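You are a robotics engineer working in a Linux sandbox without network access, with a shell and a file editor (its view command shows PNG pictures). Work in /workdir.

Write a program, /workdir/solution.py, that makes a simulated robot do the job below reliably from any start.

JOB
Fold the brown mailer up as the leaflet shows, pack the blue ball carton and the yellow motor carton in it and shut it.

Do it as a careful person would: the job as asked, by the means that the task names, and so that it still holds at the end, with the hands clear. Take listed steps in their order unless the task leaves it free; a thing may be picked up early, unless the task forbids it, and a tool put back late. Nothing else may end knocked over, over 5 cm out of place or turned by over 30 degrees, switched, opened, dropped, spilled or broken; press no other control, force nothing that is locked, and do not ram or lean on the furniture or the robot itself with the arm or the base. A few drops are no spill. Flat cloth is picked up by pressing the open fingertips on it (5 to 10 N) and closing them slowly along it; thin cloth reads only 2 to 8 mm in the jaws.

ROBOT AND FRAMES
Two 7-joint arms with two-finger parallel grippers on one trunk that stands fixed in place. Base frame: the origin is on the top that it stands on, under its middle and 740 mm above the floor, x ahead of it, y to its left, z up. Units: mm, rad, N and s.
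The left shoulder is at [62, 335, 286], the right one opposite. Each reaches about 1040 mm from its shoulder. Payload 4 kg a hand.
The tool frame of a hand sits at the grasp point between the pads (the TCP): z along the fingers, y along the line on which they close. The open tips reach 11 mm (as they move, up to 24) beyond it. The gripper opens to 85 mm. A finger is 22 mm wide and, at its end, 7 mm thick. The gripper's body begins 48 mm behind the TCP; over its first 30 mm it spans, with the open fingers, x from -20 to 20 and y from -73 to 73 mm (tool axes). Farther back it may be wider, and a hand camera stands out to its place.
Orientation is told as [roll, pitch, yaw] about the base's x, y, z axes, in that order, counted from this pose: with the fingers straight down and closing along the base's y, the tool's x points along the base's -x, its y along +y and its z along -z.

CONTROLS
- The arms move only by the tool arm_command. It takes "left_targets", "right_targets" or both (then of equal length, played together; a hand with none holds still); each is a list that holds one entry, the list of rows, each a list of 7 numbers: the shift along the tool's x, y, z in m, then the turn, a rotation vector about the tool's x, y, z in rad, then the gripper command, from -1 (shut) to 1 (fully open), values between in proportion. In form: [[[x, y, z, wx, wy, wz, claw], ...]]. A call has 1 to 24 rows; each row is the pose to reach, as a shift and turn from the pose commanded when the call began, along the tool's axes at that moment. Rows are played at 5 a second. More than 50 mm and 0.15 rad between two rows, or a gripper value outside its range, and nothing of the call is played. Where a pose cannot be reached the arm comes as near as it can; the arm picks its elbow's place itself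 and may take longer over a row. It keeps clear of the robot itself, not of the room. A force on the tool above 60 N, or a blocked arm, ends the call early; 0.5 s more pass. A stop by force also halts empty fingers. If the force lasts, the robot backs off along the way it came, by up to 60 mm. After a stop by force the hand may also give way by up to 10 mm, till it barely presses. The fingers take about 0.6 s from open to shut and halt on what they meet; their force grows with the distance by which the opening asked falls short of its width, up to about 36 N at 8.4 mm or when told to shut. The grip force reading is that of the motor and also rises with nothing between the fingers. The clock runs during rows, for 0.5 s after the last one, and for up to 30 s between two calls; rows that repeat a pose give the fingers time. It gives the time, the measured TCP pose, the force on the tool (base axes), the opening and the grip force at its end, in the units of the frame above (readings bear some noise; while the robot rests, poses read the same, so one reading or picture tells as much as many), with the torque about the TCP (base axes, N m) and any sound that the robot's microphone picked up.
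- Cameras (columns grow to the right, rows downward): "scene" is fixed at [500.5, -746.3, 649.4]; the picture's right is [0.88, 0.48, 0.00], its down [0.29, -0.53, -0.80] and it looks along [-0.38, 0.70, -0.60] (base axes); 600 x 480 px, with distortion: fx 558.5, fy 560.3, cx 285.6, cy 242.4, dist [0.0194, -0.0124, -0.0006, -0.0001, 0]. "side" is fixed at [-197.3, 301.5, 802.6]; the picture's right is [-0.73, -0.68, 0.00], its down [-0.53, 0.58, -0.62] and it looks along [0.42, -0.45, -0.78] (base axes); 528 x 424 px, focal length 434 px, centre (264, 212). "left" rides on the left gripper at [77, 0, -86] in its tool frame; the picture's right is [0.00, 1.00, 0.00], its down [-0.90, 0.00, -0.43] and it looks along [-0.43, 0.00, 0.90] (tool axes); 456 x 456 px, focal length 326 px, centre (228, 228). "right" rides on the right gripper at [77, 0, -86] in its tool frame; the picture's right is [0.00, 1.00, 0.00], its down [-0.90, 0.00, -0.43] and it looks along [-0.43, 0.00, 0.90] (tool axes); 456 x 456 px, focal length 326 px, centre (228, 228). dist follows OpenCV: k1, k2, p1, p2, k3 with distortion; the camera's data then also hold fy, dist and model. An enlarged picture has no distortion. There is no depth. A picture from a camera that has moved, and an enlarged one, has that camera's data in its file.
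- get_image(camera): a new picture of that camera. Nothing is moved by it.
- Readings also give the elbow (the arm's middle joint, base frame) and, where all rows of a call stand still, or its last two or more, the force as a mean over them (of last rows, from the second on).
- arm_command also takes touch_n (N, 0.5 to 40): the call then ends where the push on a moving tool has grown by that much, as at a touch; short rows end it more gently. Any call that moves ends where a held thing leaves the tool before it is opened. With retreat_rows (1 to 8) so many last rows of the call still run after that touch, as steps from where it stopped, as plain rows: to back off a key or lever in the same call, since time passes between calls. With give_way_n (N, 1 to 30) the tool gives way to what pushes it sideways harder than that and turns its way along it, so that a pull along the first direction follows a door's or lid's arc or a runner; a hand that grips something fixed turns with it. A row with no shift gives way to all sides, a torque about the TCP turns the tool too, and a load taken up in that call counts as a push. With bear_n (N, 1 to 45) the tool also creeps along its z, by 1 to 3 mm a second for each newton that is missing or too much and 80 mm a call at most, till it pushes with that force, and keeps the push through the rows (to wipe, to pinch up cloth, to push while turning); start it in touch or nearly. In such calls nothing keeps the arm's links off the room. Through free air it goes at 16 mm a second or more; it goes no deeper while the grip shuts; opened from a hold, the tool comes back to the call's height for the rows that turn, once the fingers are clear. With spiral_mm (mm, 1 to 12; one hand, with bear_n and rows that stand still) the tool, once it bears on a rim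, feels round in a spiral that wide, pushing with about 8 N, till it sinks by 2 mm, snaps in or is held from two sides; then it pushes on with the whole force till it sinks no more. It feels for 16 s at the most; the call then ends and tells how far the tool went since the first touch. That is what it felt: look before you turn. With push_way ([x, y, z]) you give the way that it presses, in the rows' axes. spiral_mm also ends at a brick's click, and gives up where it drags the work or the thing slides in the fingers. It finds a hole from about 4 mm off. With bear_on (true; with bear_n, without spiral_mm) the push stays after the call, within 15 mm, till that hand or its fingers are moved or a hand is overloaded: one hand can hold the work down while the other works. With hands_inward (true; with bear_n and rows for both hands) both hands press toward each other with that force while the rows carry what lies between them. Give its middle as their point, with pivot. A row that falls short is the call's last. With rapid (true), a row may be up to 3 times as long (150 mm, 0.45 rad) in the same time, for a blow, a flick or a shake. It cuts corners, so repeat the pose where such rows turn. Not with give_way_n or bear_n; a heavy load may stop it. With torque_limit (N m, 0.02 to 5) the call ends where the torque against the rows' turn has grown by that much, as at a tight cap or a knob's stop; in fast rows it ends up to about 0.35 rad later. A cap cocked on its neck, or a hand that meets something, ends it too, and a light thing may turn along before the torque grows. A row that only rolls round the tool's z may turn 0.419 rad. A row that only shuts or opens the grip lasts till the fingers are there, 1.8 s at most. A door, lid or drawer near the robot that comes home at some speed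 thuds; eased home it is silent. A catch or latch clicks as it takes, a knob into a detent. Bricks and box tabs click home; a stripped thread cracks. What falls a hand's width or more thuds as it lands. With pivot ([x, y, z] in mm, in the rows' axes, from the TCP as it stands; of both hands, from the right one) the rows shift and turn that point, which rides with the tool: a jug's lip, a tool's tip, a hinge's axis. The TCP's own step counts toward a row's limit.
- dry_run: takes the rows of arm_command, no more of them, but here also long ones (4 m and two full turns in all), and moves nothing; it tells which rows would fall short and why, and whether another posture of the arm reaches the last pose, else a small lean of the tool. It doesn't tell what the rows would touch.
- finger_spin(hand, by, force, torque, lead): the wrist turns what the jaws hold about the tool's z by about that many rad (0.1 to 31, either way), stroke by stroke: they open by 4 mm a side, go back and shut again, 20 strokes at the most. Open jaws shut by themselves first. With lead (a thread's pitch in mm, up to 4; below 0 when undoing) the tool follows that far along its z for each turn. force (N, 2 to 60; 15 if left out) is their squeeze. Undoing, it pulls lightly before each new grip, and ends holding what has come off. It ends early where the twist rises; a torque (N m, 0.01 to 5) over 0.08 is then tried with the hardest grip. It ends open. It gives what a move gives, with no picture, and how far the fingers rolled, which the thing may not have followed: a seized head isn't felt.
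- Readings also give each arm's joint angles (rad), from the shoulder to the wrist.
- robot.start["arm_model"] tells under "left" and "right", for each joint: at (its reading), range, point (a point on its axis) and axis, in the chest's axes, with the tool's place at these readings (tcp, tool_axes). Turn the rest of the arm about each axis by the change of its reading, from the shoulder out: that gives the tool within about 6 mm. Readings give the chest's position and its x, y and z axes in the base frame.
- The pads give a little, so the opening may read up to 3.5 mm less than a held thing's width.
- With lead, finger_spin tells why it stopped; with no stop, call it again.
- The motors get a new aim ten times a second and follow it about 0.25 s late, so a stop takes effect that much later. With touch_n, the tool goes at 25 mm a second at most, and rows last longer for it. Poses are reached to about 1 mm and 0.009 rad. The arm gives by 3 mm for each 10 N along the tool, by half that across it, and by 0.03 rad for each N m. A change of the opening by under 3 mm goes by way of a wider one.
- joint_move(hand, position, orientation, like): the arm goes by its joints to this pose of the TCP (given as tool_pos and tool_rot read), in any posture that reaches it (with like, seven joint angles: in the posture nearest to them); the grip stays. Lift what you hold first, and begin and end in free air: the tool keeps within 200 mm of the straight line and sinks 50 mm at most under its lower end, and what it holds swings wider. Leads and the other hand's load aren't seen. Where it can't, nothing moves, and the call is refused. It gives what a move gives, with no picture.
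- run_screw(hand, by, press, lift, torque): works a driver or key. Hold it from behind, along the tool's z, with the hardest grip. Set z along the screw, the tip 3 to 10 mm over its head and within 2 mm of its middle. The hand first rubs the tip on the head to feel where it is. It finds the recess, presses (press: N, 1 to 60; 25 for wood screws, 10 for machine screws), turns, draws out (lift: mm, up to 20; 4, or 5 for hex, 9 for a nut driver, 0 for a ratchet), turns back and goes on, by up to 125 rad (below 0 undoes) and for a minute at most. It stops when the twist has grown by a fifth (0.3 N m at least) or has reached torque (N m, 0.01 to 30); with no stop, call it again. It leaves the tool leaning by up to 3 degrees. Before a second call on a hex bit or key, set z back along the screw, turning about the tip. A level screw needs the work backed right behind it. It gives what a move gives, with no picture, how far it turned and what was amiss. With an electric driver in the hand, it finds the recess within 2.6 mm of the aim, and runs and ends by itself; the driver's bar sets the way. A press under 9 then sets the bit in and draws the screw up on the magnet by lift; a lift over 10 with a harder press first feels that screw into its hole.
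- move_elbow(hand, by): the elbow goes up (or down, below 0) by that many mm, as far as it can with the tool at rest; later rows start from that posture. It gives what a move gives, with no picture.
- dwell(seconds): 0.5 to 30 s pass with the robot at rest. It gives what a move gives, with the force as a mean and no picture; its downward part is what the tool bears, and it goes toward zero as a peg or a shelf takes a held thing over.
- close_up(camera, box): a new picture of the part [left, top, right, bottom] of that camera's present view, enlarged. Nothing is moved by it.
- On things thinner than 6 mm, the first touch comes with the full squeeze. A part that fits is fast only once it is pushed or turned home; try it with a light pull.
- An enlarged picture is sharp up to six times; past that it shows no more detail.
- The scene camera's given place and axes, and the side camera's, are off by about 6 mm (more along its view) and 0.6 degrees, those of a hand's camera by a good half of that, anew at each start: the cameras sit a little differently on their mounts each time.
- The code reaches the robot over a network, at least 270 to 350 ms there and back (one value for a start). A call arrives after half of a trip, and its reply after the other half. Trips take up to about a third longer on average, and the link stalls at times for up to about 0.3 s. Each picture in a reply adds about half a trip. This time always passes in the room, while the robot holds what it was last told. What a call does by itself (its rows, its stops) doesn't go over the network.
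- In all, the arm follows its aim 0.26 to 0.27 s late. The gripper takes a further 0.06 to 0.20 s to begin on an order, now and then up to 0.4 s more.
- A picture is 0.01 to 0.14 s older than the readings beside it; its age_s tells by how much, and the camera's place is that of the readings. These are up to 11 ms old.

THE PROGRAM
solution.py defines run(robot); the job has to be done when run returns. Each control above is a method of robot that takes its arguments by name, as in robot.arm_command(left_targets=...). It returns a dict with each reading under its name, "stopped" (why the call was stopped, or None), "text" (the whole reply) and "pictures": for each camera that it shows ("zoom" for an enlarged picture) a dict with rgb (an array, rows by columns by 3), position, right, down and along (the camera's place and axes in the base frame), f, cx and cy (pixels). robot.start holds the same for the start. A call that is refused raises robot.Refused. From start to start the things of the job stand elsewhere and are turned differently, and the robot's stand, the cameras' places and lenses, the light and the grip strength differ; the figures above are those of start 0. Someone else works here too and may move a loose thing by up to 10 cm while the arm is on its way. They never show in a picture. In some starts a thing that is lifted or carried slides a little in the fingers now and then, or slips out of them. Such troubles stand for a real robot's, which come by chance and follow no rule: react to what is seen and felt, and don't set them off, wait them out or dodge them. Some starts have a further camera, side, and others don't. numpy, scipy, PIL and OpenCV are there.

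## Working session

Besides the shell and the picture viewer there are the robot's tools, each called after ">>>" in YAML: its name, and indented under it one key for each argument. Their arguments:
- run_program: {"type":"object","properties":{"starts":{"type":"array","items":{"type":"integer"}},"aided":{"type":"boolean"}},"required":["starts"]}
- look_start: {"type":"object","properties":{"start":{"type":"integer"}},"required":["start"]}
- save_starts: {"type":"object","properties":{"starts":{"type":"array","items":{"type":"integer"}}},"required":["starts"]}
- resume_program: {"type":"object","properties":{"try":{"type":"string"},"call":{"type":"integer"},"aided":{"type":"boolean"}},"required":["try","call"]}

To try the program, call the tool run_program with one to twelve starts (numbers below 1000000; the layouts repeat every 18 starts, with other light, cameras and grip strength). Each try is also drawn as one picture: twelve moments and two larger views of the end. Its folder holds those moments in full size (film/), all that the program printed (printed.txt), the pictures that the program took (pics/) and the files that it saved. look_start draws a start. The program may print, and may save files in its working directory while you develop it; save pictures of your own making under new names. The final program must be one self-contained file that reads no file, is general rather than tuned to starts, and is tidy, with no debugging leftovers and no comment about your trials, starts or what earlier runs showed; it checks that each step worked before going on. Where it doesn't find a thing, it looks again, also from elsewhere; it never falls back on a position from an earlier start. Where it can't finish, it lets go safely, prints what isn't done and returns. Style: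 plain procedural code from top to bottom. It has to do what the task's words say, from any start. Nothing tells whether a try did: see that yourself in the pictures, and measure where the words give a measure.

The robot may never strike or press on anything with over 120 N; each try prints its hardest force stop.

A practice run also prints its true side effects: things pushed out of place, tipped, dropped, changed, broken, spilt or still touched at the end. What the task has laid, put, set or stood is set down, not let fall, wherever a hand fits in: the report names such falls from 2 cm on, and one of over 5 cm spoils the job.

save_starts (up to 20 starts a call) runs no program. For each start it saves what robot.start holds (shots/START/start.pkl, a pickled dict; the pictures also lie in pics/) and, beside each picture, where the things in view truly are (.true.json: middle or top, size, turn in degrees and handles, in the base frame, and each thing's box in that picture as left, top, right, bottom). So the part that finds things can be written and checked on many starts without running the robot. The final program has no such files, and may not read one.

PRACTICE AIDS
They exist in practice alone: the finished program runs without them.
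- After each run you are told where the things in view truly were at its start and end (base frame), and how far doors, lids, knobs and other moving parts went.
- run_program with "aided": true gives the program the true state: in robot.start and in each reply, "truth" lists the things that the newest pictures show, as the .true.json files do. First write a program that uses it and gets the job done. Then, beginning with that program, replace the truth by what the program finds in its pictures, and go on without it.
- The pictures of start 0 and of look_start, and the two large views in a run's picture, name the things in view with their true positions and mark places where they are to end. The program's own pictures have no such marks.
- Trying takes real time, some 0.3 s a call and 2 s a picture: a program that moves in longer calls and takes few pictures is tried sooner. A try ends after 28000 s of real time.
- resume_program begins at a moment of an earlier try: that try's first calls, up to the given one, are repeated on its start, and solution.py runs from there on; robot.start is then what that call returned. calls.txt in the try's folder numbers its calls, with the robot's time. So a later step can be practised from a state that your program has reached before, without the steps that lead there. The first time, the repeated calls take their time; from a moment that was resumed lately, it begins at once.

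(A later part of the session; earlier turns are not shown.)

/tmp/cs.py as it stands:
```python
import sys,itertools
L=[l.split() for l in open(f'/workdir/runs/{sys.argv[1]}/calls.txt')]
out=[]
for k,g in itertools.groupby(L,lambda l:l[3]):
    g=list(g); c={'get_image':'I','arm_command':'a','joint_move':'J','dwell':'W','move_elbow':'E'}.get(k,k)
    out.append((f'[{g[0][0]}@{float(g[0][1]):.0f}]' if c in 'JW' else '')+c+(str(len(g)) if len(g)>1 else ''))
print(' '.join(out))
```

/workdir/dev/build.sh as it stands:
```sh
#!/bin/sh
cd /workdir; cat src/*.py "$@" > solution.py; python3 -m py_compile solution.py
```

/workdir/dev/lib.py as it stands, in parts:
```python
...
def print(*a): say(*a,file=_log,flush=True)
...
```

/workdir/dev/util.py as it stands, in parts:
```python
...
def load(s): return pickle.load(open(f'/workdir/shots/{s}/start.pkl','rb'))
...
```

```bash
cd /workdir && cat src/d3_look.py && sed -n 1,30p runs/064_start1042/calls.txt | tr '\n' ';' && cat dev/res.py | cut -c1-220
```

```text
# ---------------------------------------------------------------- looking

def regions(mask, size):
    """The connected parts of a mask that are at least size cells wide, as masks over its flattened cells."""
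    kernel = cv2.getStructuringElement(cv2.MORPH_ELLIPSE, (size, size))
    count, labels = cv2.connectedComponents(cv2.morphologyEx(mask.astype(np.uint8), cv2.MORPH_OPEN, kernel))
    return [labels.ravel() == label for label in range(1, count)]


def straight_side(cells, turns):
    """The one of these bearings towards which a patch of cells has its longest straight side."""
    out = cells @ heading(turns).T
    return turns[np.argmax((out > np.quantile(out, 0.999, axis=0) - 30).sum(0))]


def easel_block(cells, front):
    """The leaflet's stand, from the cells that it covers or hides. It faces the bench's front, more or less."""
    way = heading(straight_side(cells, front + np.arange(-35, 35.1, 1)))
    foot, along = np.quantile(cells @ way, 0.999) + 8, np.cross(Z, way)
    edge = cells[cells @ way > foot - 45] @ along
    spare = max(EASEL[0] - np.ptp(edge), 10)
    return (np.array([cos(26) * way + sin(26) * Z, -way, along, -along]),
            vec(cos(26) * foot, EASEL[1] + 15 - foot, edge.max() + spare, spare - edge.min()), EASEL[2])


def colour_votes(views, cells, ring):
    """For each cell, how many of one camera's views show it at all, and as bare bench, as wood and as the tray.

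    The bench's colour is taken from the ring of cells round the blank."""
    sight = 1100 if views[0].name in HANDS else 1700
    in_view = np.array([seen(view, cells) & (length(cells - view.eye) < sight) for view in views])
    visible = in_view & np.array([read(view.rgb, pixels(view, cells)).max(-1) < BURNT for view in views])
    tints = np.array([read(cv2.blur(view.tint, (5, 5)), pixels(view, cells)) for view in views])
    beside = tints[visible & ring]
    if len(beside) < max(100, 0.6 * np.sum(in_view & ring)):
        return np.zeros((4, len(cells)))
    tints -= np.median(beside[beside.sum(-1) < np.median(beside.sum(-1)) + 0.02], 0)
    kinds = True, (np.abs(tints) < vec(0.03, 0.04)).all(-1), tints.sum(-1) > 0.4, coloured(tints, 'tray')
    return np.array([(visible & kind).sum(0) for kind in kinds])


def map_bench(views):
    """Finds the bench's edges, the walls and what else stands on the bench, by the colour round the blank.

    If the bench comes out too large, it does without one camera after the other."""
    shape = (181, 221)
    cells = grid(np.linspace(-800, 1000, shape[0]), np.linspace(-1100, 1100, shape[1]), [0])
    blank = covered(vec(*S.place[:2], 5000), cells, posed('mailer', S.place, {}))
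    away = 10 * cv2.distanceTransform((~blank).reshape(shape).astype(np.uint8), cv2.DIST_L2, 5).ravel()
    votes = {name: colour_votes([view for view in views if view.name == name], cells, (away > 15) & (away < 80))
             for name in S.mounts}
    for share, left_out in product((0.3, 0.6), (None, *votes)):
        shown, bare, wooden, red = sum(votes[name] for name in votes if name != left_out)
        bare = (bare > share * shown) & ~blank
        top = cells[max(regions((bare | (away < 15)).reshape(shape), 5), key=np.sum) & bare]
        front = straight_side(top, S.place[2] - 90 + np.arange(-55, 55.1, 0.5))
        ways = heading(front + vec(0, 90, 180, 270))
        offsets = np.quantile(top @ ways.T, 0.999, axis=0) + 3
        if (offsets[:2] + offsets[2:] < BENCH + 50).all():
            break
    else:
        raise Failed("the bench's edges were not found")
    offsets[2] = max(offsets[2], BENCH[0] - 10 - offsets[0])
    S.edges = list(zip(ways, offsets))
    S.walls, S.blocks, stand = S.edges[1:], {}, np.zeros((0, 3))
    wood = cells[(wooden > 0.5 * shown) & (edge_distance(cells, S.edges[::2]) > 0)]
    beyond = [np.sum(np.abs(edge_distance(wood, [edge]) + 110) < 90) for edge in S.edges[1::2]]
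    if max(beyond) >= 20:
        way, offset = S.walls.pop(2 * np.argmax(beyond))
        S.blocks['things on the next table'] = -way[None], vec(-offset - 172), 12.0
    taken = (shown > 0) & ~bare & (away > 15) & (edge_distance(cells, S.edges) > 10)
    for k, part in enumerate(sorted(regions(taken.reshape(shape), 9), key=np.sum, reverse=True)):
        if np.mean(red[part] > 0.5 * shown[part]) > 0.25:
            S.blocks[k] = make_block(cells[part], 25)
        elif len(stand) and cKDTree(stand).query(cells[part])[0].min() > 150:
            S.blocks[k] = make_block(cells[part], EASEL[2])
        else:
            stand = np.vstack([stand, cells[part]])
            S.blocks['leaflet'] = easel_block(stand, front)


def fixed_views():
    return [take_view(name) for name in S.mounts if name not in HANDS]


def survey():
    """Finds the flat blank, measures the cameras' seats against it and maps the bench."""
    views = fixed_views() + [take_view(hand) for hand in HANDS]
    found = search(views, 'mailer')
    if found and found.share > 0.2:
        S.place = found.place
    first = min(HANDS, key=lambda hand: length(S.aim[hand][0][:2] - S.place[:2]))
    home = above(S.aim[first])
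    views = pan(first) + fixed_views()
    swing_to(first, home, 0.0)
    views += pan(OTHER[first]) + fixed_views()
    found = search([view for view in views if view.name in HANDS], 'mailer')
    if found:
        found = fit(views, 'mailer', found.place, {}, {}, (25, 18, 12, 8, 5, 4, 3), tuple(S.mounts))
    if not found or found.share < 0.45:
        raise Failed('the flat blank was not found')
    S.place, S.folds = found.place, dict(FLAT)
    map_bench(views)
    S.cartons = {name: found.place for name in CARTONS for found in [search(views, name)] if found}


def views_of(points):
    """Pictures of the fixed cameras and of the hands' cameras that have some of these points in view."""
    return fixed_views() + [take_view(hand) for hand in HANDS if share_seen(hand, measured(hand), points) > 0.15]


def fold_leeway():
    """How far each fold that can move may have moved since it was last seen."""
    leeway = {name: 6.0 for name in ('front', 'back', 'lid', 'flap')}
    for s in (1, -1):
        leeway['wing', s] = 6.0
        if s not in S.locked:
            leeway.update({('front ear', s): 6.0, ('back ear', s): 6.0, ('outer', s): 3.0, ('inner', s): 3.0})
    return {name: slack if abs(S.folds[name]) > 5 else 1.5 for name, slack in leeway.items()}


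def positions(name):
    """The ways in which a fold may stand. A side wall's three folds go together."""
    if name[0] != 'outer':
        return [{name: angle} for angle in range(0, 121, 10)]
    return [dict(zip((name, ('top', name[1]), ('inner', name[1])), angles))
            for angles in ((0, 0, 0), (20, 0, 0), (40, 0, 0), (45, 25, 35), (50, 40, 60), (70, 50, 70), (90, 85, 95))]


def match_mailer(views, unsure):
    """Fits the mailer to the pictures: where it was, else round about. The unsure folds may stand at any angle."""
    found = fit(views, 'mailer', S.place, S.folds, fold_leeway(), (10, 6, 4))
    if found.share < 0.85:
        wider = fit(views, 'mailer', S.place, S.folds, fold_leeway(), (30, 20, 14, 10, 6, 4))
        if wider.share > found.share + 0.05:
            found = wider
    if found.share < 0.6:
        around = S.place + grid(range(-132, 133, 12), range(-132, 133, 12), range(-42, 43, 6))
        ranked = rank(views, 'mailer', around, S.folds, 9)
        other = best_fit(views, 'mailer', ranked, S.folds, fold_leeway(), (14, 9, 6, 4))
        if other.share > found.share + 0.15:
            found = other

    def merit(change):
        good, count = agreement(views, 'mailer', found.place, {**found.folds, **change})
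        return 1.15 * good - count

    for name in unsure:
        change = max(positions(name), key=merit)
        if merit(change) > merit({}) + 8:
            leeway = {**fold_leeway(), name: 10.0}
            found = fit(views, 'mailer', found.place, {**found.folds, **change}, leeway, (8, 5, 4))
    return found


def look(unsure=(), quick=False):
    """Finds how the mailer lies now. Unless quick, a free hand goes to look too in case of doubt or surprise."""
    views = views_of(spots(mailer_points(S.folds), S.place))
    for tries in range(3):
        found = match_mailer(views, unsure)
        surprise = found.share < 0.7 or any(abs(found.folds[name] - S.folds[name]) > 20 for name in unsure)
        if found.share > (0.5 if quick else 0.6):
            if found.doubt < 1.5 or apart(found.place, S.place) > 3 * found.doubt:
                S.place = found.place
            if quick or tries == 2 or (found.doubt < 1.5 and not surprise):
                S.folds = found.folds
                return
        if quick or tries == 2:
            break
        views = views + go_and_see(spots(mailer_points(S.folds), S.place), views)
    if not quick:
        raise Failed('the mailer was not found, or does not look as it should')


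def folded(name):
    return S.folds[name] > (50 if name == 'front' else 60)


def confirm(expected, tolerance=25):
    """Checks in pictures that these folds stand about as expected."""
    S.folds.update(expected)
    look(list(expected))
    if any(S.folds[name] < angle - tolerance for name, angle in expected.items()):
        raise Failed('a fold has sprung back')


def find_carton(name):
    """The place of a carton, seen by a hand's camera from nearby."""
    views = []
    for tries in range(4):
        guess = S.cartons.get(name, S.place)
        points = spots(grid((-40, 0, 40), (-30, 30), [20]), guess)
        if tries == 0:
            views = views_of(points)
        elif tries < 3 or name in S.cartons:
            views += go_and_see(points, views)
        found = search(views, name)
        if found and found.share > 0.35:
            S.cartons[name] = found.place
            near = [view for view in views if view.name in HANDS and length(view.eye - points.mean(0)) < 560]
            found = fit(near, name, found.place, {}, {}, (8, 5, 4)) if near else None
            if found and found.share > 0.45 and found.doubt < 5:
                S.cartons[name] = found.place
                return found.place
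    raise Failed(f'the {name} carton was not found')
1 0.3 s get_image;2 0.9 s get_image;3 1.5 s get_image;4 2.1 s get_image;5 4.6 s arm_command;6 8.0 s joint_move;7 9.5 s arm_command;8 9.8 s get_image;9 12.8 s arm_command;10 13.2 s get_image;11 16.3 s arm_command;12 16.7 s get_image;13 19.8 s arm_command;14 20.1 s get_image;15 23.2 s arm_command;16 23.6 s get_image;17 26.8 s arm_command;18 27.1 s get_image;19 27.7 s get_image;20 28.4 s get_image;21 44.9 s joint_move;22 46.3 s arm_command;23 52.9 s joint_move;24 56.6 s joint_move;25 65.4 s joint_move;26 65.8 s get_image;27 66.3 s get_image;28 66.8 s get_image;29 67.3 s get_image;30 77.4 s joint_move;"""res.py RUNDIR CALL JOBINDEX : writes dev/resume.py, an overlay that restores the state saved at that call."""
import sys, base64
run, n, k = sys.argv[1], int(sys.argv[2]), int(sys.argv[3])
import pickle; model = pickle.load(open('/workdir/shots/0/start.pkl', 'rb'))['arm_model']
blob = base64.b64encode(open(f'/workdir/runs/{run}/state{n:03}.pkl', 'rb').read()).decode()
open('/workdir/dev/resume.py', 'w').write(f'''
import base64
def begin(robot):
    _note(robot.start); vars(S).update(pickle.loads(base64.b64decode({blob!r}))); S.robot, S.readings = robot, dict(robot.start); _N[0] = {n}; S.model = {model!r}
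JOB = JOB[{k}:]
''')
```

```bash
cd /workdir && sed -n '/^def share_seen/,$p' src/d1_views.py; grep -n "def pan" -A32 src/*.py | head -60; ls runs/064_start1042/pics | head -40 | tr '\n' ' '; cat runs/064_start1042/pics/$(ls runs/064_start1042/pics | grep json | head -1) | head -c 600
```

```text
def share_seen(hand, pose, points):
    """The share of these points that a hand's camera would see from a pose."""
    eye = pose[0] + pose[1] @ EYE
    x, y, z = ((points - eye) @ pose[1] @ EYE_AXES).T
    in_picture = (np.abs(x) < 0.66 * z) & (y > -0.66 * z) & (y < 0.3 * z)
    return np.mean(in_picture & ~hidden(eye, points, np.vstack([FIXTURES, *arm_balls(OTHER[hand])])))


def gap_to_other(hand, balls):
    """The least gap between an arm along each of several paths and the other arm, as it stands and as it will rise."""
    other = OTHER[hand]
    risen = ease_of(other, [[above(measured(other))]], swivels=(0,))[2][0, 0]
    return arms_gap(balls, np.array([arm_now(other), risen]))


def go_and_see(points, earlier):
    """Takes a free hand to where it sees these points anew after the earlier views. Returns its picture in a list."""
    options, target = [], points.mean(0) * vec(1, 1, 0)
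    eyes = [view.eye for view in earlier if view.name in HANDS]
    for hand in (hand for hand in HANDS if hand != S.holder):
        poses = []
        for distance, turn, top in product((60, 160, 260), range(0, 360, 20), (1, -1)):
            way = heading(turn)
            R = lean(np.degrees(np.arctan2(distance, 400)) - 14 * top, way, top * way)
            poses.append((target + way * distance + Z * 400 - R @ EYE, R, S.aim[hand][2]))
        margin, swivel, balls = ease_of(hand, [[pose] for pose in poses])
        for i in np.flatnonzero((margin > 15) & (gap_to_other(hand, balls) > 55)):
            p, R, _ = poses[i]
            novelty = min([length(p + R @ EYE - eye) for eye in eyes] + [250]) / 250
            way = length(p - S.aim[hand][0]) / 2000 + (3 - np.trace(R.T @ S.aim[hand][1])) / 30
            options.append((share_seen(hand, poses[i], points) * novelty - way, hand, poses[i], swivel[i]))
    for _, hand, pose, swivel in sorted(options, key=lambda option: -option[0])[:3]:
        try:
            rise(hand)
            swing_to(hand, pose, swivel)
            return [take_view(hand)]
        except Failed:
            continue
    return []


def pan(hand):
    """Pictures all round from one spot near the flat blank, taken as the upright hand rolls."""
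    middle = spots(weight_centre()[None], S.place)[0]
    points = middle + grid(range(-400, 401, 40), range(-400, 401, 40), [380])
    points = points[(length((points - shoulder(hand))[:, :2]) > 300) & (length(points[:, :2]) > 180)]
    paths = [[(p, lean(0, U, heading(bearing(p - shoulder(hand)) + turn)), 85.0) for turn in range(-150, 151, 60)]
             for p in points]
    margin, swivel, balls = ease_of(hand, paths, swivels=(0, -20))
    margin = np.minimum(margin, gap_to_other(hand, balls) - 30)
    best = np.argmax(np.minimum(margin, 15) - length((points - middle)[:, :2]) / 100)
    path = min(paths[best], paths[best][::-1], key=lambda path: -np.trace(path[0][1].T @ S.aim[hand][1]))
    rise(hand)
    swing_to(hand, path[0], swivel[best])
    views = []
    for pose in path:
        glide(hand, [pose, pose, pose], turn=0.14)
        views.append(take_view(hand))
    balance(views)
    return views
src/a_base.py:187:def panel_frames(folds):
src/a_base.py-188-    """The turn and shift that take each panel from the flat blank to where these folds put it."""
src/a_base.py-189-    result = {}
src/a_base.py-190-    for name, (parent, point, way, _) in PANELS.items():
src/a_base.py-191-        R, t = result.get(parent, (np.eye(3), np.zeros(3)))
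src/a_base.py-192-        Q, crease = rot(vec(*way, 0), folds.get(name, 0.0)), vec(*point, CARD / 2)
src/a_base.py-193-        result[name] = R @ Q, t + R @ (crease - Q @ crease)
src/a_base.py-194-    return result
src/a_base.py-195-
src/a_base.py-196-
src/a_base.py-197-def mailer_points(folds):
src/a_base.py-198-    """Points along the edges of all panels, in the mailer's frame."""
src/a_base.py-199-    points = []
src/a_base.py-200-    for name, (R, t) in panel_frames(folds).items():
src/a_base.py-201-        corners = np.array([(u, v, CARD / 2) for u, v in PANELS[name][3]]) @ R.T + t
src/a_base.py-202-        for a, b in zip(corners, np.roll(corners, 1, 0)):
src/a_base.py-203-            points.extend(np.linspace(a, b, int(length(b - a) / 40) + 1, endpoint=False))
src/a_base.py-204-    points = np.array(points)
src/a_base.py-205-    return points[np.unique(np.round(points / 14), axis=0, return_index=True)[1]]
src/a_base.py-206-
src/a_base.py-207-
src/a_base.py-208-def swung(crease, outward, deg, radius):
src/a_base.py-209-    """A point on the outer face of a panel that has been folded up by deg."""
src/a_base.py-210-    return crease + radius * (cos(deg) * outward + sin(deg) * Z) + CARD / 2 * (sin(deg) * outward - cos(deg) * Z)
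src/a_base.py-211-
--
src/d1_views.py:157:def pan(hand):
src/d1_views.py-158-    """Pictures all round from one spot near the flat blank, taken as the upright hand rolls."""
src/d1_views.py-159-    middle = spots(weight_centre()[None], S.place)[0]
src/d1_views.py-160-    points = middle + grid(range(-400, 401, 40), range(-400, 401, 40), [380])
src/d1_views.py-161-    points = points[(length((points - shoulder(hand))[:, :2]) > 300) & (length(points[:, :2]) > 180)]
src/d1_views.py-162-    paths = [[(p, lean(0, U, heading(bearing(p - shoulder(hand)) + turn)), 85.0) for turn in range(-150, 151, 60)]
src/d1_views.py-163-             for p in points]
src/d1_views.py-164-    margin, swivel, balls = ease_of(hand, paths, swivels=(0, -20))
src/d1_views.py-165-    margin = np.minimum(margin, gap_to_other(hand, balls) - 30)
src/d1_views.py-166-    best = np.argmax(np.minimum(margin, 15) - length((points - middle)[:, :2]) / 100)
src/d1_views.py-167-    path = min(paths[best], paths[best][::-1], key=lambda path: -np.trace(path[0][1].T @ S.aim[hand][1]))
src/d1_views.py-168-    rise(hand)
src/d1_views.py-169-    swing_to(hand, path[0], swivel[best])
src/d1_views.py-170-    views = []
src/d1_views.py-171-    for pose in path:
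src/d1_views.py-172-        glide(hand, [pose, pose, pose], turn=0.14)
src/d1_views.py-173-        views.append(take_view(hand))
src/d1_views.py-174-    balance(views)
src/d1_views.py-175-    return views
000_left.json 000_left.png 000_right.json 000_right.png 000_scene.json 000_scene.png 000_side.json 000_side.png 001_scene.json 001_scene.png 002_side.json 002_side.png 003_left.json 003_left.png 004_right.json 004_right.png 009_right.json 009_right.png 011_right.json 011_right.png 014_right.json 014_right.png 017_right.json 017_right.png 019_right.json 019_right.png 022_right.json 022_right.png 023_scene.json 023_scene.png 024_side.json 024_side.png 033_scene.json 033_scene.png 034_side.json 034_side.png 035_left.json 035_left.png 036_right.json 036_right.png {"position": [437.6, 311.1, 336.7], "right": [-0.0004, 1.0, 0.0008], "down": [0.9017, 0.0, 0.4323], "along": [0.4323, 0.0009, -0.9017], "f": 326.5, "cx": 228.0, "cy": 228.0, "age_s": 0.075}
```

>>> save_starts:
  starts: [1042,1034]

```text
shots/1042: start.pkl, pics/000_scene.true.json, pics/000_right.true.json, pics/000_left.true.json, pics/000_side.true.json
shots/1034: start.pkl, pics/000_scene.true.json, pics/000_right.true.json, pics/000_left.true.json, pics/000_side.true.json
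```

```bash
cd /workdir && echo 'JOB = JOB[:1]' > dev/one.py && sh dev/build.sh dev/aid.py dev/one.py
```

```text
(no output)
```

>>> run_program:
  starts: [1042]
  aided: true

```text
start 1042: the program ran to its end; ended at 108 s after 40 calls; force stops 0; side effects: none; picture: runs/066_start1042/film.png
truly, at the start (base frame, mm): brown mailer middle [273.0, -153.0, 2.0], turned 77.0 degrees; blue ball carton middle [226.0, 251.0, 13.0], turned -78.0 degrees; brown mailer inside top [269.0, -152.0, 3.0], turned 77.0 degrees; yellow motor carton middle [299.0, 273.0, 14.0], turned -68.0 degrees; brown mailer front wall middle [355.0, -172.0, 2.0], turned to -0.0 degrees (shut 90.0, open 0.0); brown mailer right front ear middle [380.0, -61.0, 2.0], turned to -0.0 degrees (shut 90.0, open 0.0); brown mailer left front ear middle [329.0, -283.0, 2.0], turned to -0.0 degrees (shut 90.0, open 0.0); brown mailer right outer wall middle [301.0, -32.0, 2.0], turned to 0.0 degrees (shut 90.0, open 0.0); brown mailer right wall top middle [309.0, 1.0, 2.0], turned to -0.0 degrees (shut 90.0, open 0.0); brown mailer right inner wall middle [316.0, 33.0, 2.0], turned to -0.0 degrees (shut 90.0, open 0.0); brown mailer left outer wall middle [245.0, -274.0, 2.0], turned to 0.0 degrees (shut 90.0, open 0.0); brown mailer back wall middle [191.0, -134.0, 2.0], turned to -0.0 degrees (shut 90.0, open 0.0); brown mailer right back ear middle [218.0, -24.0, 2.0], turned to 0.0 degrees (shut 90.0, open 0.0); order tray middle [262.0, 262.0, 5.0], turned -73.0 degrees; brown mailer left wall top middle [238.0, -307.0, 2.0], turned to -0.0 degrees (shut 90.0, open 0.0); brown mailer left inner wall middle [230.0, -339.0, 2.0], turned to -0.0 degrees (shut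 90.0, open 0.0)
truly, at the end (base frame, mm): brown mailer middle [273.0, -153.0, 2.0], turned 77.0 degrees; blue ball carton middle [226.0, 251.0, 13.0], turned -78.0 degrees; brown mailer inside top [269.0, -152.0, 3.0], turned 77.0 degrees; yellow motor carton middle [299.0, 273.0, 14.0], turned -68.0 degrees; order tray middle [262.0, 262.0, 5.0], turned -73.0 degrees; brown mailer front wall middle [355.0, -172.0, 2.0], turned to -0.0 degrees (shut 90.0, open 0.0); brown mailer right inner wall middle [316.0, 33.0, 2.0], turned to -0.0 degrees (shut 90.0, open 0.0); brown mailer left front ear middle [329.0, -283.0, 2.0], turned to -0.0 degrees (shut 90.0, open 0.0); brown mailer right wall top middle [309.0, 1.0, 2.0], turned to -0.0 degrees (shut 90.0, open 0.0); brown mailer right front ear middle [380.0, -61.0, 2.0], turned to -0.0 degrees (shut 90.0, open 0.0); brown mailer right outer wall middle [301.0, -32.0, 2.0], turned to 0.0 degrees (shut 90.0, open 0.0); brown mailer left outer wall middle [245.0, -274.0, 2.0], turned to 0.0 degrees (shut 90.0, open 0.0); brown mailer right back ear middle [218.0, -24.0, 2.0], turned to 0.0 degrees (shut 90.0, open 0.0); brown mailer left wall top middle [238.0, -307.0, 2.0], turned to -0.0 degrees (shut 90.0, open 0.0); brown mailer left inner wall middle [230.0, -339.0, 2.0], turned to -0.0 degrees (shut 90.0, open 0.0); brown mailer right lid wing middle [133.0, -13.0, 2.0], turned to 0.0 degrees (shut 90.0, open 0.0)
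truly, parts that move: brown mailer front wall turns from 90 (shut) to 0 (open) degrees: -0 at the start, -0 to -0 on the way, -0 at the end; brown mailer right front ear turns from 90 (shut) to 0 (open) degrees: -0 at the start, -0 to -0 on the way, -0 at the end; brown mailer left front ear turns from 90 (shut) to 0 (open) degrees: -0 at the start, -0 to -0 on the way, -0 at the end; brown mailer right outer wall turns from 90 (shut) to 0 (open) degrees: 0 at the start, 0 to 0 on the way, 0 at the end; brown mailer right wall top turns from 90 (shut) to 0 (open) degrees: -0 at the start, -0 to -0 on the way, -0 at the end; brown mailer right inner wall turns from 90 (shut) to 0 (open) degrees: -0 at the start, -0 to -0 on the way, -0 at the end; brown mailer left outer wall turns from 90 (shut) to 0 (open) degrees: 0 at the start, 0 to 0 on the way, 0 at the end; brown mailer back wall turns from 90 (shut) to 0 (open) degrees: -0 at the start, -0 to -0 on the way, -0 at the end
#38 t83 survey; The mailer is folded, packed and shut.
```

```bash
cd /workdir && cp /tmp/solution_064.py solution.py; d=$(ls -d runs/*_start1042 | tail -1); cut -c1-330 $d/log.txt; python3 - <<'E'
import pickle
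s=pickle.load(open('/workdir/shots/1042/start.pkl','rb'))
for k in s:
    if k.startswith(('left','right')): print(k,s[k])
print(s['arm_model']['left']['range'])
E
```

```text
  search mailer look000 4 [ 276.5 -148.3   77.4] 236/351 doubt 0.7 ([273.0, -153.0, 2.0], 77.0, 0)
#5 8/5 arm_c survey>pan>rise r tip[  38 -155  290] F[ 0.7  0.6 -0.5] w85.3 q[-0.   0.4 -0.7  1.5  0.2  1.3  2.5]  @273,-153,77  
#6 12/8 joint survey>pan>swing_to r tip[ 48  25 369] F[-0.4  0.3  0.2] w85.3 q[ 0.7 -0.  -0.2  1.6  0.   1.5  2.6]  @273,-153,77  
#7 14/10 arm_c survey>pan r tip[ 48  23 370] F[-0.2  0.1 -0.6] w85.3 q[ 0.7 -0.  -0.2  1.6  0.   1.5  2.6]  @273,-153,77  
#9 17/13 arm_c survey>pan r tip[ 48  24 369] F[-0.4  0.2 -0.1] w85.3 q[ 0.7 -0.  -0.2  1.6  0.   1.5  1.6]  @273,-153,77  
#11 21/17 arm_c survey>pan r tip[ 47  24 369] F[-0.3  0.3  0.2] w85.3 q[ 0.7 -0.  -0.2  1.6 -0.   1.5  0.5]  @273,-153,77  
#13 27/20 arm_c survey>pan r tip[ 47  24 370] F[ 0.  -0.6 -1.2] w85.3 q[ 0.6 -0.  -0.2  1.6 -0.   1.5 -0.5]  @273,-153,77  
#15 31/23 arm_c survey>pan r tip[ 48  24 370] F[ 0.2 -0.1 -0.1] w85.3 q[ 0.6 -0.  -0.2  1.6 -0.   1.5 -1.6]  @273,-153,77  
#17 36/27 arm_c survey>pan r tip[ 47  23 370] F[-0.6 -0.9  0.2] w85.3 q[ 0.6 -0.  -0.2  1.6 -0.   1.5 -2.6]  @273,-153,77  
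#21 57/45 joint survey>swing_to r tip[  38 -155  290] F[-0.5  0.3 -0.1] w85.3 q[ 0.4  0.3 -0.1  1.5  0.   1.3  2.7]  @273,-153,77  
#22 59/46 arm_c survey>pan>rise l tip[ 501 -132  289] F[ 0.5 -0.2 -0.5] w85.2 q[ 0.7  0.5  1.1  1.5 -0.5  1.5 -2.7]  @273,-153,77  
  detour left [ 0.7  0.5  1.1  1.5 -0.5  1.5 -2.7] [ 0.9  0.3  0.6  1.3 -0.3  1.6 -0. ] [ 1.3  0.3 -0.   1.2 -0.   1.6  2.6] [416.  74. 404.]
#23 66/55 joint survey>pan>swing_to l tip[246 -88 393] F[ 0.4 -0.1 -0.1] w85.2 q[ 0.9  0.3  0.5  1.3 -0.3  1.6 -0. ]  @273,-153,77  
#24 72/64 joint survey>pan>swing_to l tip[ 31 103 369] F[-0.2 -0.  -0.2] w85.2 q[ 1.2  0.3 -0.1  1.2  0.   1.6  2.6]  @273,-153,77  
#25 74/66 arm_c survey>pan l tip[ 30 102 369] F[0.4 0.2 0.2] w85.2 q[ 1.2  0.3 -0.1  1.2  0.   1.6  2.6]  @273,-153,77  
#27 77/69 arm_c survey>pan l tip[ 30 102 369] F[-0.2 -0.3  0. ] w85.2 q[ 1.4  0.3  0.1  1.2 -0.   1.6  1.6]  @273,-153,77  
#29 80/72 arm_c survey>pan l tip[ 30 102 369] F[-0.1 -0.7  0.1] w85.2 q[ 1.5  0.3  0.3  1.2 -0.1  1.6  0.6]  @273,-153,77  
#31 83/76 arm_c survey>pan l tip[ 30 102 369] F[-0.2  0.3 -0.9] w85.2 q[ 1.6  0.3  0.5  1.3 -0.2  1.6 -0.4]  @273,-153,77  
#33 87/79 arm_c survey>pan l tip[ 30 102 369] F[0.1 0.5 0.6] w85.2 q[ 1.7  0.4  0.7  1.3 -0.2  1.6 -1.4]  @273,-153,77  
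#35 90/83 arm_c survey>pan l tip[ 30 101 368] F[ 0.8  0.6 -0.5] w85.2 q[ 1.9  0.4  0.9  1.3 -0.3  1.6 -2.3]  @273,-153,77  
  search mailer look000 12 [ 274.  -152.2   77. ] 1604/1722 doubt 0.2 ([273.0, -153.0, 2.0], 77.0, 0)
  room [(0, 415), (90, 484), (180, 382), (-90, 772)] 2 [(12.0, array([-944.])), (270.0, array([-68., 286., 175., 284.])), (25, array([ 360.,  350., -170., -190.]))] (array([ 1.4,  1.1, -0.2]), {})
  mounts {'scene': [2.2, -2.1, 1.8, 0.1, -0.3, -0.1, 0.3, 0.5], 'right': [2.9, 3.4, -4.1, -0.2, -0.0, 0.3, 0.9, 0.9], 'left': [-1.1, 0.8, 1.9, -0.3, -0.2, -0.1, -1.2, -1.2], 'side': [-0.5, -0.2, -3.4, -0.0, 0.1, -0.4, -0.0, -0.1]}
  search blue look001 16 [226.8 256.4 101.4] 179/179 doubt 1.6 ([226.0, 251.0, 13.0], -78.0, 0)
  search yellow look001 16 [301.  275.2 111.6] 184/184 doubt 1.8 ([299.0, 273.0, 14.0], -68.0, 0)
== survey rt=99  @273,-153,77
!! back_off None
#39 109/100 joint park>travel>swing_to l tip[333  31 329] F[-0.2 -0.   1. ] w85.2 q[ 2.1  0.3  2.   1.8 -0.2  1.4  0.4]  @273,-153,77  
#40 116/108 joint park>travel>swing_to r tip[ -24 -202  329] F[ 0.4  0.1 -0.4] w85.3 q[ 0.3  0.3  0.   1.4 -0.   1.4  0. ]  @273,-153,77  
left_tool_pos [514.8, 311.5, 250.7]
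left_tool_rot [0.0, 0.0, 0.0]
left_contact_force [-0.2, 1.0, -0.1]
left_ft_torque [-0.01, 0.02, -0.02]
left_grip_width 85.2
left_grasp_force 0.0
left_joint angles [0.731, 0.571, 1.126, 1.573, -0.525, 1.335, -2.683]
left_elbow [238.1, 181.6, 634.9]
right_tool_pos [436.4, -144.9, 253.6]
right_tool_rot [0.0, 0.0, 0.0]
right_contact_force [-0.4, 1.4, 0.1]
right_ft_torque [0.0, -0.01, 0.01]
right_grip_width 85.3
right_grasp_force 0.1
right_joint angles [-0.017, 0.391, -0.661, 1.641, 0.255, 1.197, 2.44]
right_elbow [217.2, -342.6, 676.5]
[[-3.05433, 3.05433], [-2.19911, 2.19911], [-3.05433, 3.05433], [0.03491, 2.53073], [-3.05433, 3.05433], [-2.04204, 2.04204], [-3.05433, 3.05433]]
```

```bash
cd /workdir && cat > solution.py <<'E'
def run(robot):
    s = robot.start
    for k in s:
        if k.startswith('left') or k.startswith('right_j') or k.startswith('right_tool_pos') or k == 'stopped':
            print(k, s[k])
E
```

```text
(no output)
```

>>> resume_program:
  try: "064_start1042"
  call: 23

```text
start 1042: the program ran to its end; ended at 53 s after 0 calls; force stops 0; side effects: none; picture: runs/067_start1042/film.png
truly, at the start (base frame, mm): brown mailer middle [273.0, -153.0, 2.0], turned 77.0 degrees; blue ball carton middle [226.0, 251.0, 13.0], turned -78.0 degrees; brown mailer inside top [269.0, -152.0, 3.0], turned 77.0 degrees; yellow motor carton middle [299.0, 273.0, 14.0], turned -68.0 degrees; brown mailer front wall middle [355.0, -172.0, 2.0], turned to -0.0 degrees (shut 90.0, open 0.0); brown mailer right front ear middle [380.0, -61.0, 2.0], turned to -0.0 degrees (shut 90.0, open 0.0); brown mailer left front ear middle [329.0, -283.0, 2.0], turned to -0.0 degrees (shut 90.0, open 0.0); brown mailer right outer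 wall middle [301.0, -32.0, 2.0], turned to 0.0 degrees (shut 90.0, open 0.0); brown mailer right wall top middle [309.0, 1.0, 2.0], turned to -0.0 degrees (shut 90.0, open 0.0); brown mailer right inner wall middle [316.0, 33.0, 2.0], turned to -0.0 degrees (shut 90.0, open 0.0); brown mailer left outer wall middle [245.0, -274.0, 2.0], turned to 0.0 degrees (shut 90.0, open 0.0); brown mailer back wall middle [191.0, -134.0, 2.0], turned to -0.0 degrees (shut 90.0, open 0.0); brown mailer right back ear middle [218.0, -24.0, 2.0], turned to 0.0 degrees (shut 90.0, open 0.0); order tray middle [262.0, 262.0, 5.0], turned -73.0 degrees; brown mailer left wall top middle [238.0, -307.0, 2.0], turned to -0.0 degrees (shut 90.0, open 0.0); brown mailer left inner wall middle [230.0, -339.0, 2.0], turned to -0.0 degrees (shut 90.0, open 0.0)
truly, at the end (base frame, mm): brown mailer middle [273.0, -153.0, 2.0], turned 77.0 degrees; blue ball carton middle [226.0, 251.0, 13.0], turned -78.0 degrees; brown mailer inside top [269.0, -152.0, 3.0], turned 77.0 degrees; yellow motor carton middle [299.0, 273.0, 14.0], turned -68.0 degrees; brown mailer front wall middle [355.0, -172.0, 2.0], turned to -0.0 degrees (shut 90.0, open 0.0); brown mailer right front ear middle [380.0, -61.0, 2.0], turned to -0.0 degrees (shut 90.0, open 0.0); brown mailer left front ear middle [329.0, -283.0, 2.0], turned to -0.0 degrees (shut 90.0, open 0.0); brown mailer right outer wall middle [301.0, -32.0, 2.0], turned to 0.0 degrees (shut 90.0, open 0.0); brown mailer right wall top middle [309.0, 1.0, 2.0], turned to -0.0 degrees (shut 90.0, open 0.0); brown mailer right inner wall middle [316.0, 33.0, 2.0], turned to -0.0 degrees (shut 90.0, open 0.0); brown mailer left outer wall middle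 [245.0, -274.0, 2.0], turned to 0.0 degrees (shut 90.0, open 0.0); brown mailer back wall middle [191.0, -134.0, 2.0], turned to -0.0 degrees (shut 90.0, open 0.0); brown mailer right back ear middle [218.0, -24.0, 2.0], turned to 0.0 degrees (shut 90.0, open 0.0); brown mailer left wall top middle [238.0, -307.0, 2.0], turned to -0.0 degrees (shut 90.0, open 0.0); brown mailer left inner wall middle [230.0, -339.0, 2.0], turned to -0.0 degrees (shut 90.0, open 0.0); brown mailer left back ear middle [167.0, -245.0, 2.0], turned to 0.0 degrees (shut 90.0, open 0.0)
truly, parts that move: brown mailer front wall turns from 90 (shut) to 0 (open) degrees: -0 at the start, -0 to -0 on the way, -0 at the end; brown mailer right front ear turns from 90 (shut) to 0 (open) degrees: -0 at the start, -0 to -0 on the way, -0 at the end; brown mailer left front ear turns from 90 (shut) to 0 (open) degrees: -0 at the start, -0 to -0 on the way, -0 at the end; brown mailer right outer wall turns from 90 (shut) to 0 (open) degrees: 0 at the start, 0 to 0 on the way, 0 at the end; brown mailer right wall top turns from 90 (shut) to 0 (open) degrees: -0 at the start, -0 to -0 on the way, -0 at the end; brown mailer right inner wall turns from 90 (shut) to 0 (open) degrees: -0 at the start, -0 to -0 on the way, -0 at the end; brown mailer left outer wall turns from 90 (shut) to 0 (open) degrees: 0 at the start, 0 to 0 on the way, 0 at the end; brown mailer back wall turns from 90 (shut) to 0 (open) degrees: -0 at the start, -0 to -0 on the way, -0 at the end
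stopped stopped (left hand): the arm was blocked (upper arm on something outside); the commanded pose is now the measured one
left_tool_pos [296.9, -46.8, 538.7]
left_tool_rot [0.871, 0.18, -3.128]
left_contact_force [-0.2, 0.1, 0.3]
left_ft_torque [0.01, -0.01, 0.03]
left_grip_width 85.2
left_grasp_force 0.1
left_joint angles [1.557, -0.26, 0.67, 1.646, -0.335, 0.948, -0.679]
left_elbow [63.4, 433.4, 692.7]
right_tool_pos [436.1, -144.5, 299.7]
right_joint angles [0.426, 0.281, -0.037, 1.552, 0.009, 1.311, 2.677]
```

>>> resume_program:
  try: "064_start1042"
  call: 24

```text
start 1042: the program ran to its end; ended at 57 s after 0 calls; force stops 0; side effects: none; picture: runs/068_start1042/film.png
truly, at the start (base frame, mm): brown mailer middle [273.0, -153.0, 2.0], turned 77.0 degrees; blue ball carton middle [226.0, 251.0, 13.0], turned -78.0 degrees; brown mailer inside top [269.0, -152.0, 3.0], turned 77.0 degrees; yellow motor carton middle [299.0, 273.0, 14.0], turned -68.0 degrees; brown mailer front wall middle [355.0, -172.0, 2.0], turned to -0.0 degrees (shut 90.0, open 0.0); brown mailer right front ear middle [380.0, -61.0, 2.0], turned to -0.0 degrees (shut 90.0, open 0.0); brown mailer left front ear middle [329.0, -283.0, 2.0], turned to -0.0 degrees (shut 90.0, open 0.0); brown mailer right outer wall middle [301.0, -32.0, 2.0], turned to 0.0 degrees (shut 90.0, open 0.0); brown mailer right wall top middle [309.0, 1.0, 2.0], turned to -0.0 degrees (shut 90.0, open 0.0); brown mailer right inner wall middle [316.0, 33.0, 2.0], turned to -0.0 degrees (shut 90.0, open 0.0); brown mailer left outer wall middle [245.0, -274.0, 2.0], turned to 0.0 degrees (shut 90.0, open 0.0); brown mailer back wall middle [191.0, -134.0, 2.0],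 turned to -0.0 degrees (shut 90.0, open 0.0); brown mailer right back ear middle [218.0, -24.0, 2.0], turned to 0.0 degrees (shut 90.0, open 0.0); order tray middle [262.0, 262.0, 5.0], turned -73.0 degrees; brown mailer left wall top middle [238.0, -307.0, 2.0], turned to -0.0 degrees (shut 90.0, open 0.0); brown mailer left inner wall middle [230.0, -339.0, 2.0], turned to -0.0 degrees (shut 90.0, open 0.0)
truly, at the end (base frame, mm): brown mailer middle [273.0, -153.0, 2.0], turned 77.0 degrees; blue ball carton middle [226.0, 251.0, 13.0], turned -78.0 degrees; brown mailer inside top [269.0, -152.0, 3.0], turned 77.0 degrees; yellow motor carton middle [299.0, 273.0, 14.0], turned -68.0 degrees; brown mailer front wall middle [355.0, -172.0, 2.0], turned to -0.0 degrees (shut 90.0, open 0.0); brown mailer right front ear middle [380.0, -61.0, 2.0], turned to -0.0 degrees (shut 90.0, open 0.0); brown mailer left front ear middle [329.0, -283.0, 2.0], turned to -0.0 degrees (shut 90.0, open 0.0); brown mailer right outer wall middle [301.0, -32.0, 2.0], turned to 0.0 degrees (shut 90.0, open 0.0); brown mailer right wall top middle [309.0, 1.0, 2.0], turned to -0.0 degrees (shut 90.0, open 0.0); brown mailer right inner wall middle [316.0, 33.0, 2.0], turned to -0.0 degrees (shut 90.0, open 0.0); brown mailer left outer wall middle [245.0, -274.0, 2.0], turned to 0.0 degrees (shut 90.0, open 0.0); brown mailer back wall middle [191.0, -134.0, 2.0], turned to -0.0 degrees (shut 90.0, open 0.0); brown mailer right back ear middle [218.0, -24.0, 2.0], turned to 0.0 degrees (shut 90.0, open 0.0); brown mailer left wall top middle [238.0, -307.0, 2.0], turned to -0.0 degrees (shut 90.0, open 0.0); brown mailer left inner wall middle [230.0, -339.0, 2.0], turned to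 -0.0 degrees (shut 90.0, open 0.0); brown mailer left back ear middle [167.0, -245.0, 2.0], turned to 0.0 degrees (shut 90.0, open 0.0)
truly, parts that move: brown mailer front wall turns from 90 (shut) to 0 (open) degrees: -0 at the start, -0 to -0 on the way, -0 at the end; brown mailer right front ear turns from 90 (shut) to 0 (open) degrees: -0 at the start, -0 to -0 on the way, -0 at the end; brown mailer left front ear turns from 90 (shut) to 0 (open) degrees: -0 at the start, -0 to -0 on the way, -0 at the end; brown mailer right outer wall turns from 90 (shut) to 0 (open) degrees: 0 at the start, 0 to 0 on the way, 0 at the end; brown mailer right wall top turns from 90 (shut) to 0 (open) degrees: -0 at the start, -0 to -0 on the way, -0 at the end; brown mailer right inner wall turns from 90 (shut) to 0 (open) degrees: -0 at the start, -0 to -0 on the way, -0 at the end; brown mailer left outer wall turns from 90 (shut) to 0 (open) degrees: 0 at the start, 0 to 0 on the way, 0 at the end; brown mailer back wall turns from 90 (shut) to 0 (open) degrees: -0 at the start, -0 to -0 on the way, -0 at the end
stopped None
left_tool_pos [475.3, 89.8, 479.8]
left_tool_rot [0.0, 0.612, 2.62]
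left_contact_force [-0.3, 0.1, 0.3]
left_ft_torque [0.01, -0.01, 0.03]
left_grip_width 85.2
left_grasp_force 0.1
left_joint angles [0.63, -0.03, 0.106, 1.517, 0.005, 1.042, -0.003]
left_elbow [52.4, 340.4, 704.7]
right_tool_pos [436.1, -144.6, 299.7]
right_joint angles [0.426, 0.281, -0.037, 1.552, 0.009, 1.311, 2.677]
```

```bash
cd /workdir && cp /tmp/solution_064.py solution.py
```

```text
(no output)
```

```bash
cd /workdir && cat runs/054_start1034/printed.txt; python3 /tmp/cs.py 054_start1034 | cut -c1-3000; sed -n 315,332p runs/054_start1034/calls.txt | tr '\n' ';'; cat > solution.py <<'E'
def run(robot):
    s = robot.start
    for k in s:
        if k.startswith('left') or k.startswith('right_j') or k.startswith('right_tool_pos') or k == 'stopped':
            print(k, s[k])
E
```

```text
Trying again, since the left arm was stopped on its way (stopped (left hand): the arm was blocked (forearm on something outside); the commanded pose is now the measured one).
The mailer is folded, packed and shut.
I4 a [6@20]J a I a I a I a I a I a I3 [21@44]J2 a I a I a I a I a I a I3 [37@84]J2 I4 a4 [47@112]J a6 [54@140]W a5 I4 [64@165]J2 I3 a6 E I2 a3 [81@197]J2 I4 a4 [91@217]J a7 [99@243]W a4 I4 [108@260]J a10 [119@291]W a4 I4 [128@315]J I4 a5 I3 [141@333]J a3 [145@346]W a3 [149@358]W a2 I3 a E a E a E I3 a3 [167@390]J2 I4 a3 [176@407]J a3 [180@420]W a3 [184@432]W a2 I3 a2 E a E I3 a3 [201@466]J3 I4 a3 [211@486]J a6 [218@503]J a5 I3 a13 I3 [243@564]J a4 I3 a3 [254@589]J I4 a3 [262@603]J a5 I4 a13 I4 a3 I3 [295@662]J2 I [298@673]J2 a I a4 [306@691]J a4 I3 a4 I5 a [324@721]J I [326@725]J2 I5 [333@742]J I [335@749]J I3 a4 I3 a3 [349@778]J a I a4 [356@793]J2 a5 I3 a4 I3 a [374@826]J2 I4 a3 [383@848]J a4 [388@864]W a5 I4 [398@887]J2 I4 a5 I4 a3 [416@921]J I4 a3 [424@938]J a4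 [429@954]W a5 I4 [439@979]J I4 a6 I4 a3 [457@1005]J I4 a3 [465@1016]J a4 [470@1035]W a3 [474@1045]J a17 [492@1079]W a5 I4 [502@1095]J2
315 706.0 s arm_command;316 707.7 s arm_command;317 710.6 s arm_command;318 710.9 s get_image;319 711.5 s get_image;320 712.0 s get_image;321 712.8 s get_image;322 713.3 s get_image;323 715.1 s arm_command;324 721.4 s joint_move;325 721.8 s get_image;326 724.8 s joint_move;327 732.2 s joint_move;328 732.6 s get_image;329 733.2 s get_image;330 733.7 s get_image;331 735.1 s get_image;332 735.6 s get_image;
```

>>> resume_program:
  try: "054_start1034"
  call: 326

```text
start 1034: the program ran to its end; ended at 725 s after 0 calls; force stops 0; side effects: none; picture: runs/069_start1034/film.png
truly, at the start (base frame, mm): brown mailer middle [260.0, -197.0, 2.0], turned 85.0 degrees; blue ball carton middle [82.0, 139.0, 13.0], turned 67.0 degrees; brown mailer inside top [256.0, -197.0, 3.0], turned 85.0 degrees; yellow motor carton middle [10.0, 162.0, 14.0], turned 77.0 degrees; brown mailer left front ear middle [333.0, -318.0, 2.0], turned to -0.0 degrees (shut 90.0, open 0.0); brown mailer front wall middle [344.0, -205.0, 2.0], turned to -0.0 degrees (shut 90.0, open 0.0); brown mailer left inner wall middle [243.0, -388.0, 2.0], turned to -0.0 degrees (shut 90.0, open 0.0); brown mailer left wall top middle [246.0, -355.0, 2.0], turned to -0.0 degrees (shut 90.0, open 0.0); brown mailer left outer wall middle [249.0, -321.0, 2.0], turned to 0.0 degrees (shut 90.0, open 0.0); brown mailer right front ear middle [353.0, -91.0, 2.0], turned to -0.0 degrees (shut 90.0, open 0.0); brown mailer left back ear middle [167.0, -303.0, 2.0], turned to 0.0 degrees (shut 90.0, open 0.0); brown mailer right inner wall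 middle [276.0, -7.0, 2.0], turned to -0.0 degrees (shut 90.0, open 0.0); brown mailer right wall top middle [274.0, -40.0, 2.0], turned to -0.0 degrees (shut 90.0, open 0.0); brown mailer right outer wall middle [271.0, -74.0, 2.0], turned to 0.0 degrees (shut 90.0, open 0.0); brown mailer back wall middle [175.0, -190.0, 2.0], turned to -0.0 degrees (shut 90.0, open 0.0)
truly, at the end (base frame, mm): brown mailer middle [257.0, -138.0, 2.0], turned 158.0 degrees; blue ball carton middle [281.0, -150.0, 12.0], turned 68.0 degrees; brown mailer inside top [255.0, -141.0, 3.0], turned 158.0 degrees; yellow motor carton middle [10.0, 162.0, 14.0], turned 77.0 degrees; brown mailer tuck flap middle [237.0, -187.0, 194.0], turned to 0.8 degrees (shut 90.0, open 0.0); brown mailer right lid wing middle [140.0, -148.0, 115.0], turned to 1.2 degrees (shut 90.0, open 0.0); brown mailer right wall top middle [173.0, -104.0, 63.0], turned to 88.6 degrees (shut 90.0, open 0.0); brown mailer lid middle [236.0, -188.0, 115.0], turned to 0.8 degrees (shut 90.0, open 0.0); brown mailer right front ear middle [185.0, -76.0, 31.0], turned to 89.5 degrees (shut 90.0, open 0.0); brown mailer right outer wall middle [170.0, -102.0, 32.0], turned to 89.5 degrees (shut 90.0, open 0.0); brown mailer right inner wall middle [177.0, -105.0, 33.0], turned to 90.8 degrees (shut 90.0, open 0.0); brown mailer right back ear middle [162.0, -132.0, 31.0], turned to 89.5 degrees (shut 90.0, open 0.0); brown mailer front wall middle [277.0, -87.0, 32.0], turned to 89.8 degrees (shut 90.0, open 0.0); brown mailer back wall middle [236.0, -188.0, 32.0], turned to 89.4 degrees (shut 90.0, open 0.0); brown mailer left lid wing middle [333.0, -227.0, 115.0], turned to 0.1 degrees (shut 90.0, open 0.0);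 brown mailer left wall top middle [340.0, -171.0, 63.0], turned to 88.3 degrees (shut 90.0, open 0.0)
truly, parts that move: brown mailer left front ear turns from 90 (shut) to 0 (open) degrees: -0 at the start, -14.2 to 145.8 on the way, 89.5 at the end; brown mailer front wall turns from 90 (shut) to 0 (open) degrees: -0 at the start, -0 to 141.7 on the way, 89.8 at the end; brown mailer left inner wall turns from 90 (shut) to 0 (open) degrees: -0 at the start, -0 to 108.6 on the way, 91 at the end; brown mailer left wall top turns from 90 (shut) to 0 (open) degrees: -0 at the start, -0 to 98.9 on the way, 88.3 at the end; brown mailer left outer wall turns from 90 (shut) to 0 (open) degrees: 0 at the start, 0 to 90.4 on the way, 89.5 at the end; brown mailer right front ear turns from 90 (shut) to 0 (open) degrees: -0 at the start, -14.2 to 143.2 on the way, 89.5 at the end; brown mailer left back ear turns from 90 (shut) to 0 (open) degrees: 0 at the start, -70.9 to 152.9 on the way, 89.5 at the end; brown mailer right inner wall turns from 90 (shut) to 0 (open) degrees: -0 at the start, -0 to 108.6 on the way, 90.8 at the end
stopped stopped (left hand): the arm was blocked (forearm on something outside); the commanded pose is now the measured one
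left_tool_pos [523.6, 355.0, 670.4]
left_tool_rot [0.211, 0.939, -3.023]
left_contact_force [0.2, 0.7, 0.5]
left_ft_torque [0.01, -0.01, 0.05]
left_grip_width 30.1
left_grasp_force 0.1
left_joint angles [-0.194, -0.136, 0.066, 1.225, -0.351, 1.164, 0.239]
left_elbow [4.1, 325.6, 699.7]
right_tool_pos [135.3, -51.5, 284.9]
right_joint angles [0.426, -0.068, 0.016, 2.367, -0.906, 1.166, 2.197]
```

```bash
cd /workdir && cp /tmp/solution_064.py solution.py; cat runs/054_start1034/pics/$(ls runs/054_start1034/pics | grep json | tail -1) | head -c 300; grep -h "room" runs/*_start{8,26,44,62,80,1016,1034}/log.txt 2>/dev/null | cut -c1-200 | head -3
```

```text
{"position": [275.4, -408.7, 305.6], "right": [-0.9338, -0.3577, 0.0013], "down": [-0.1164, 0.3074, 0.9445], "along": [-0.3382, 0.8818, -0.3287], "f": 326.5, "cx": 228.0, "cy": 228.0, "age_s": 0.087}  room [(0, 372), (90, 433), (-180, 284), (-90, 823)] 2 [(270, array([-100.,   80.,  270.,  420.])), (25, array([140., 240.,  60., -70.]))] (array([ 0.2, -0. ,  0.1]), {})
  room [(0, 364), (90, 443), (180, 433), (-90, 823)] 2 [(12.0, array([-995.])), (270.0, array([-76., 295.,  25., 414.])), (25, array([140., 230.,  50., -70.]))] (array([-0.1,  0.1, -0.1]), {})
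  room [(0, 372), (90, 433), (-180, 423), (-90, 833)] 2 [(12.0, array([-1005.])), (270.0, array([-76., 295.,  16., 415.])), (25, array([140., 230.,  50., -70.]))] (array([ 0.9, -0.1,  0.1]), {})
```

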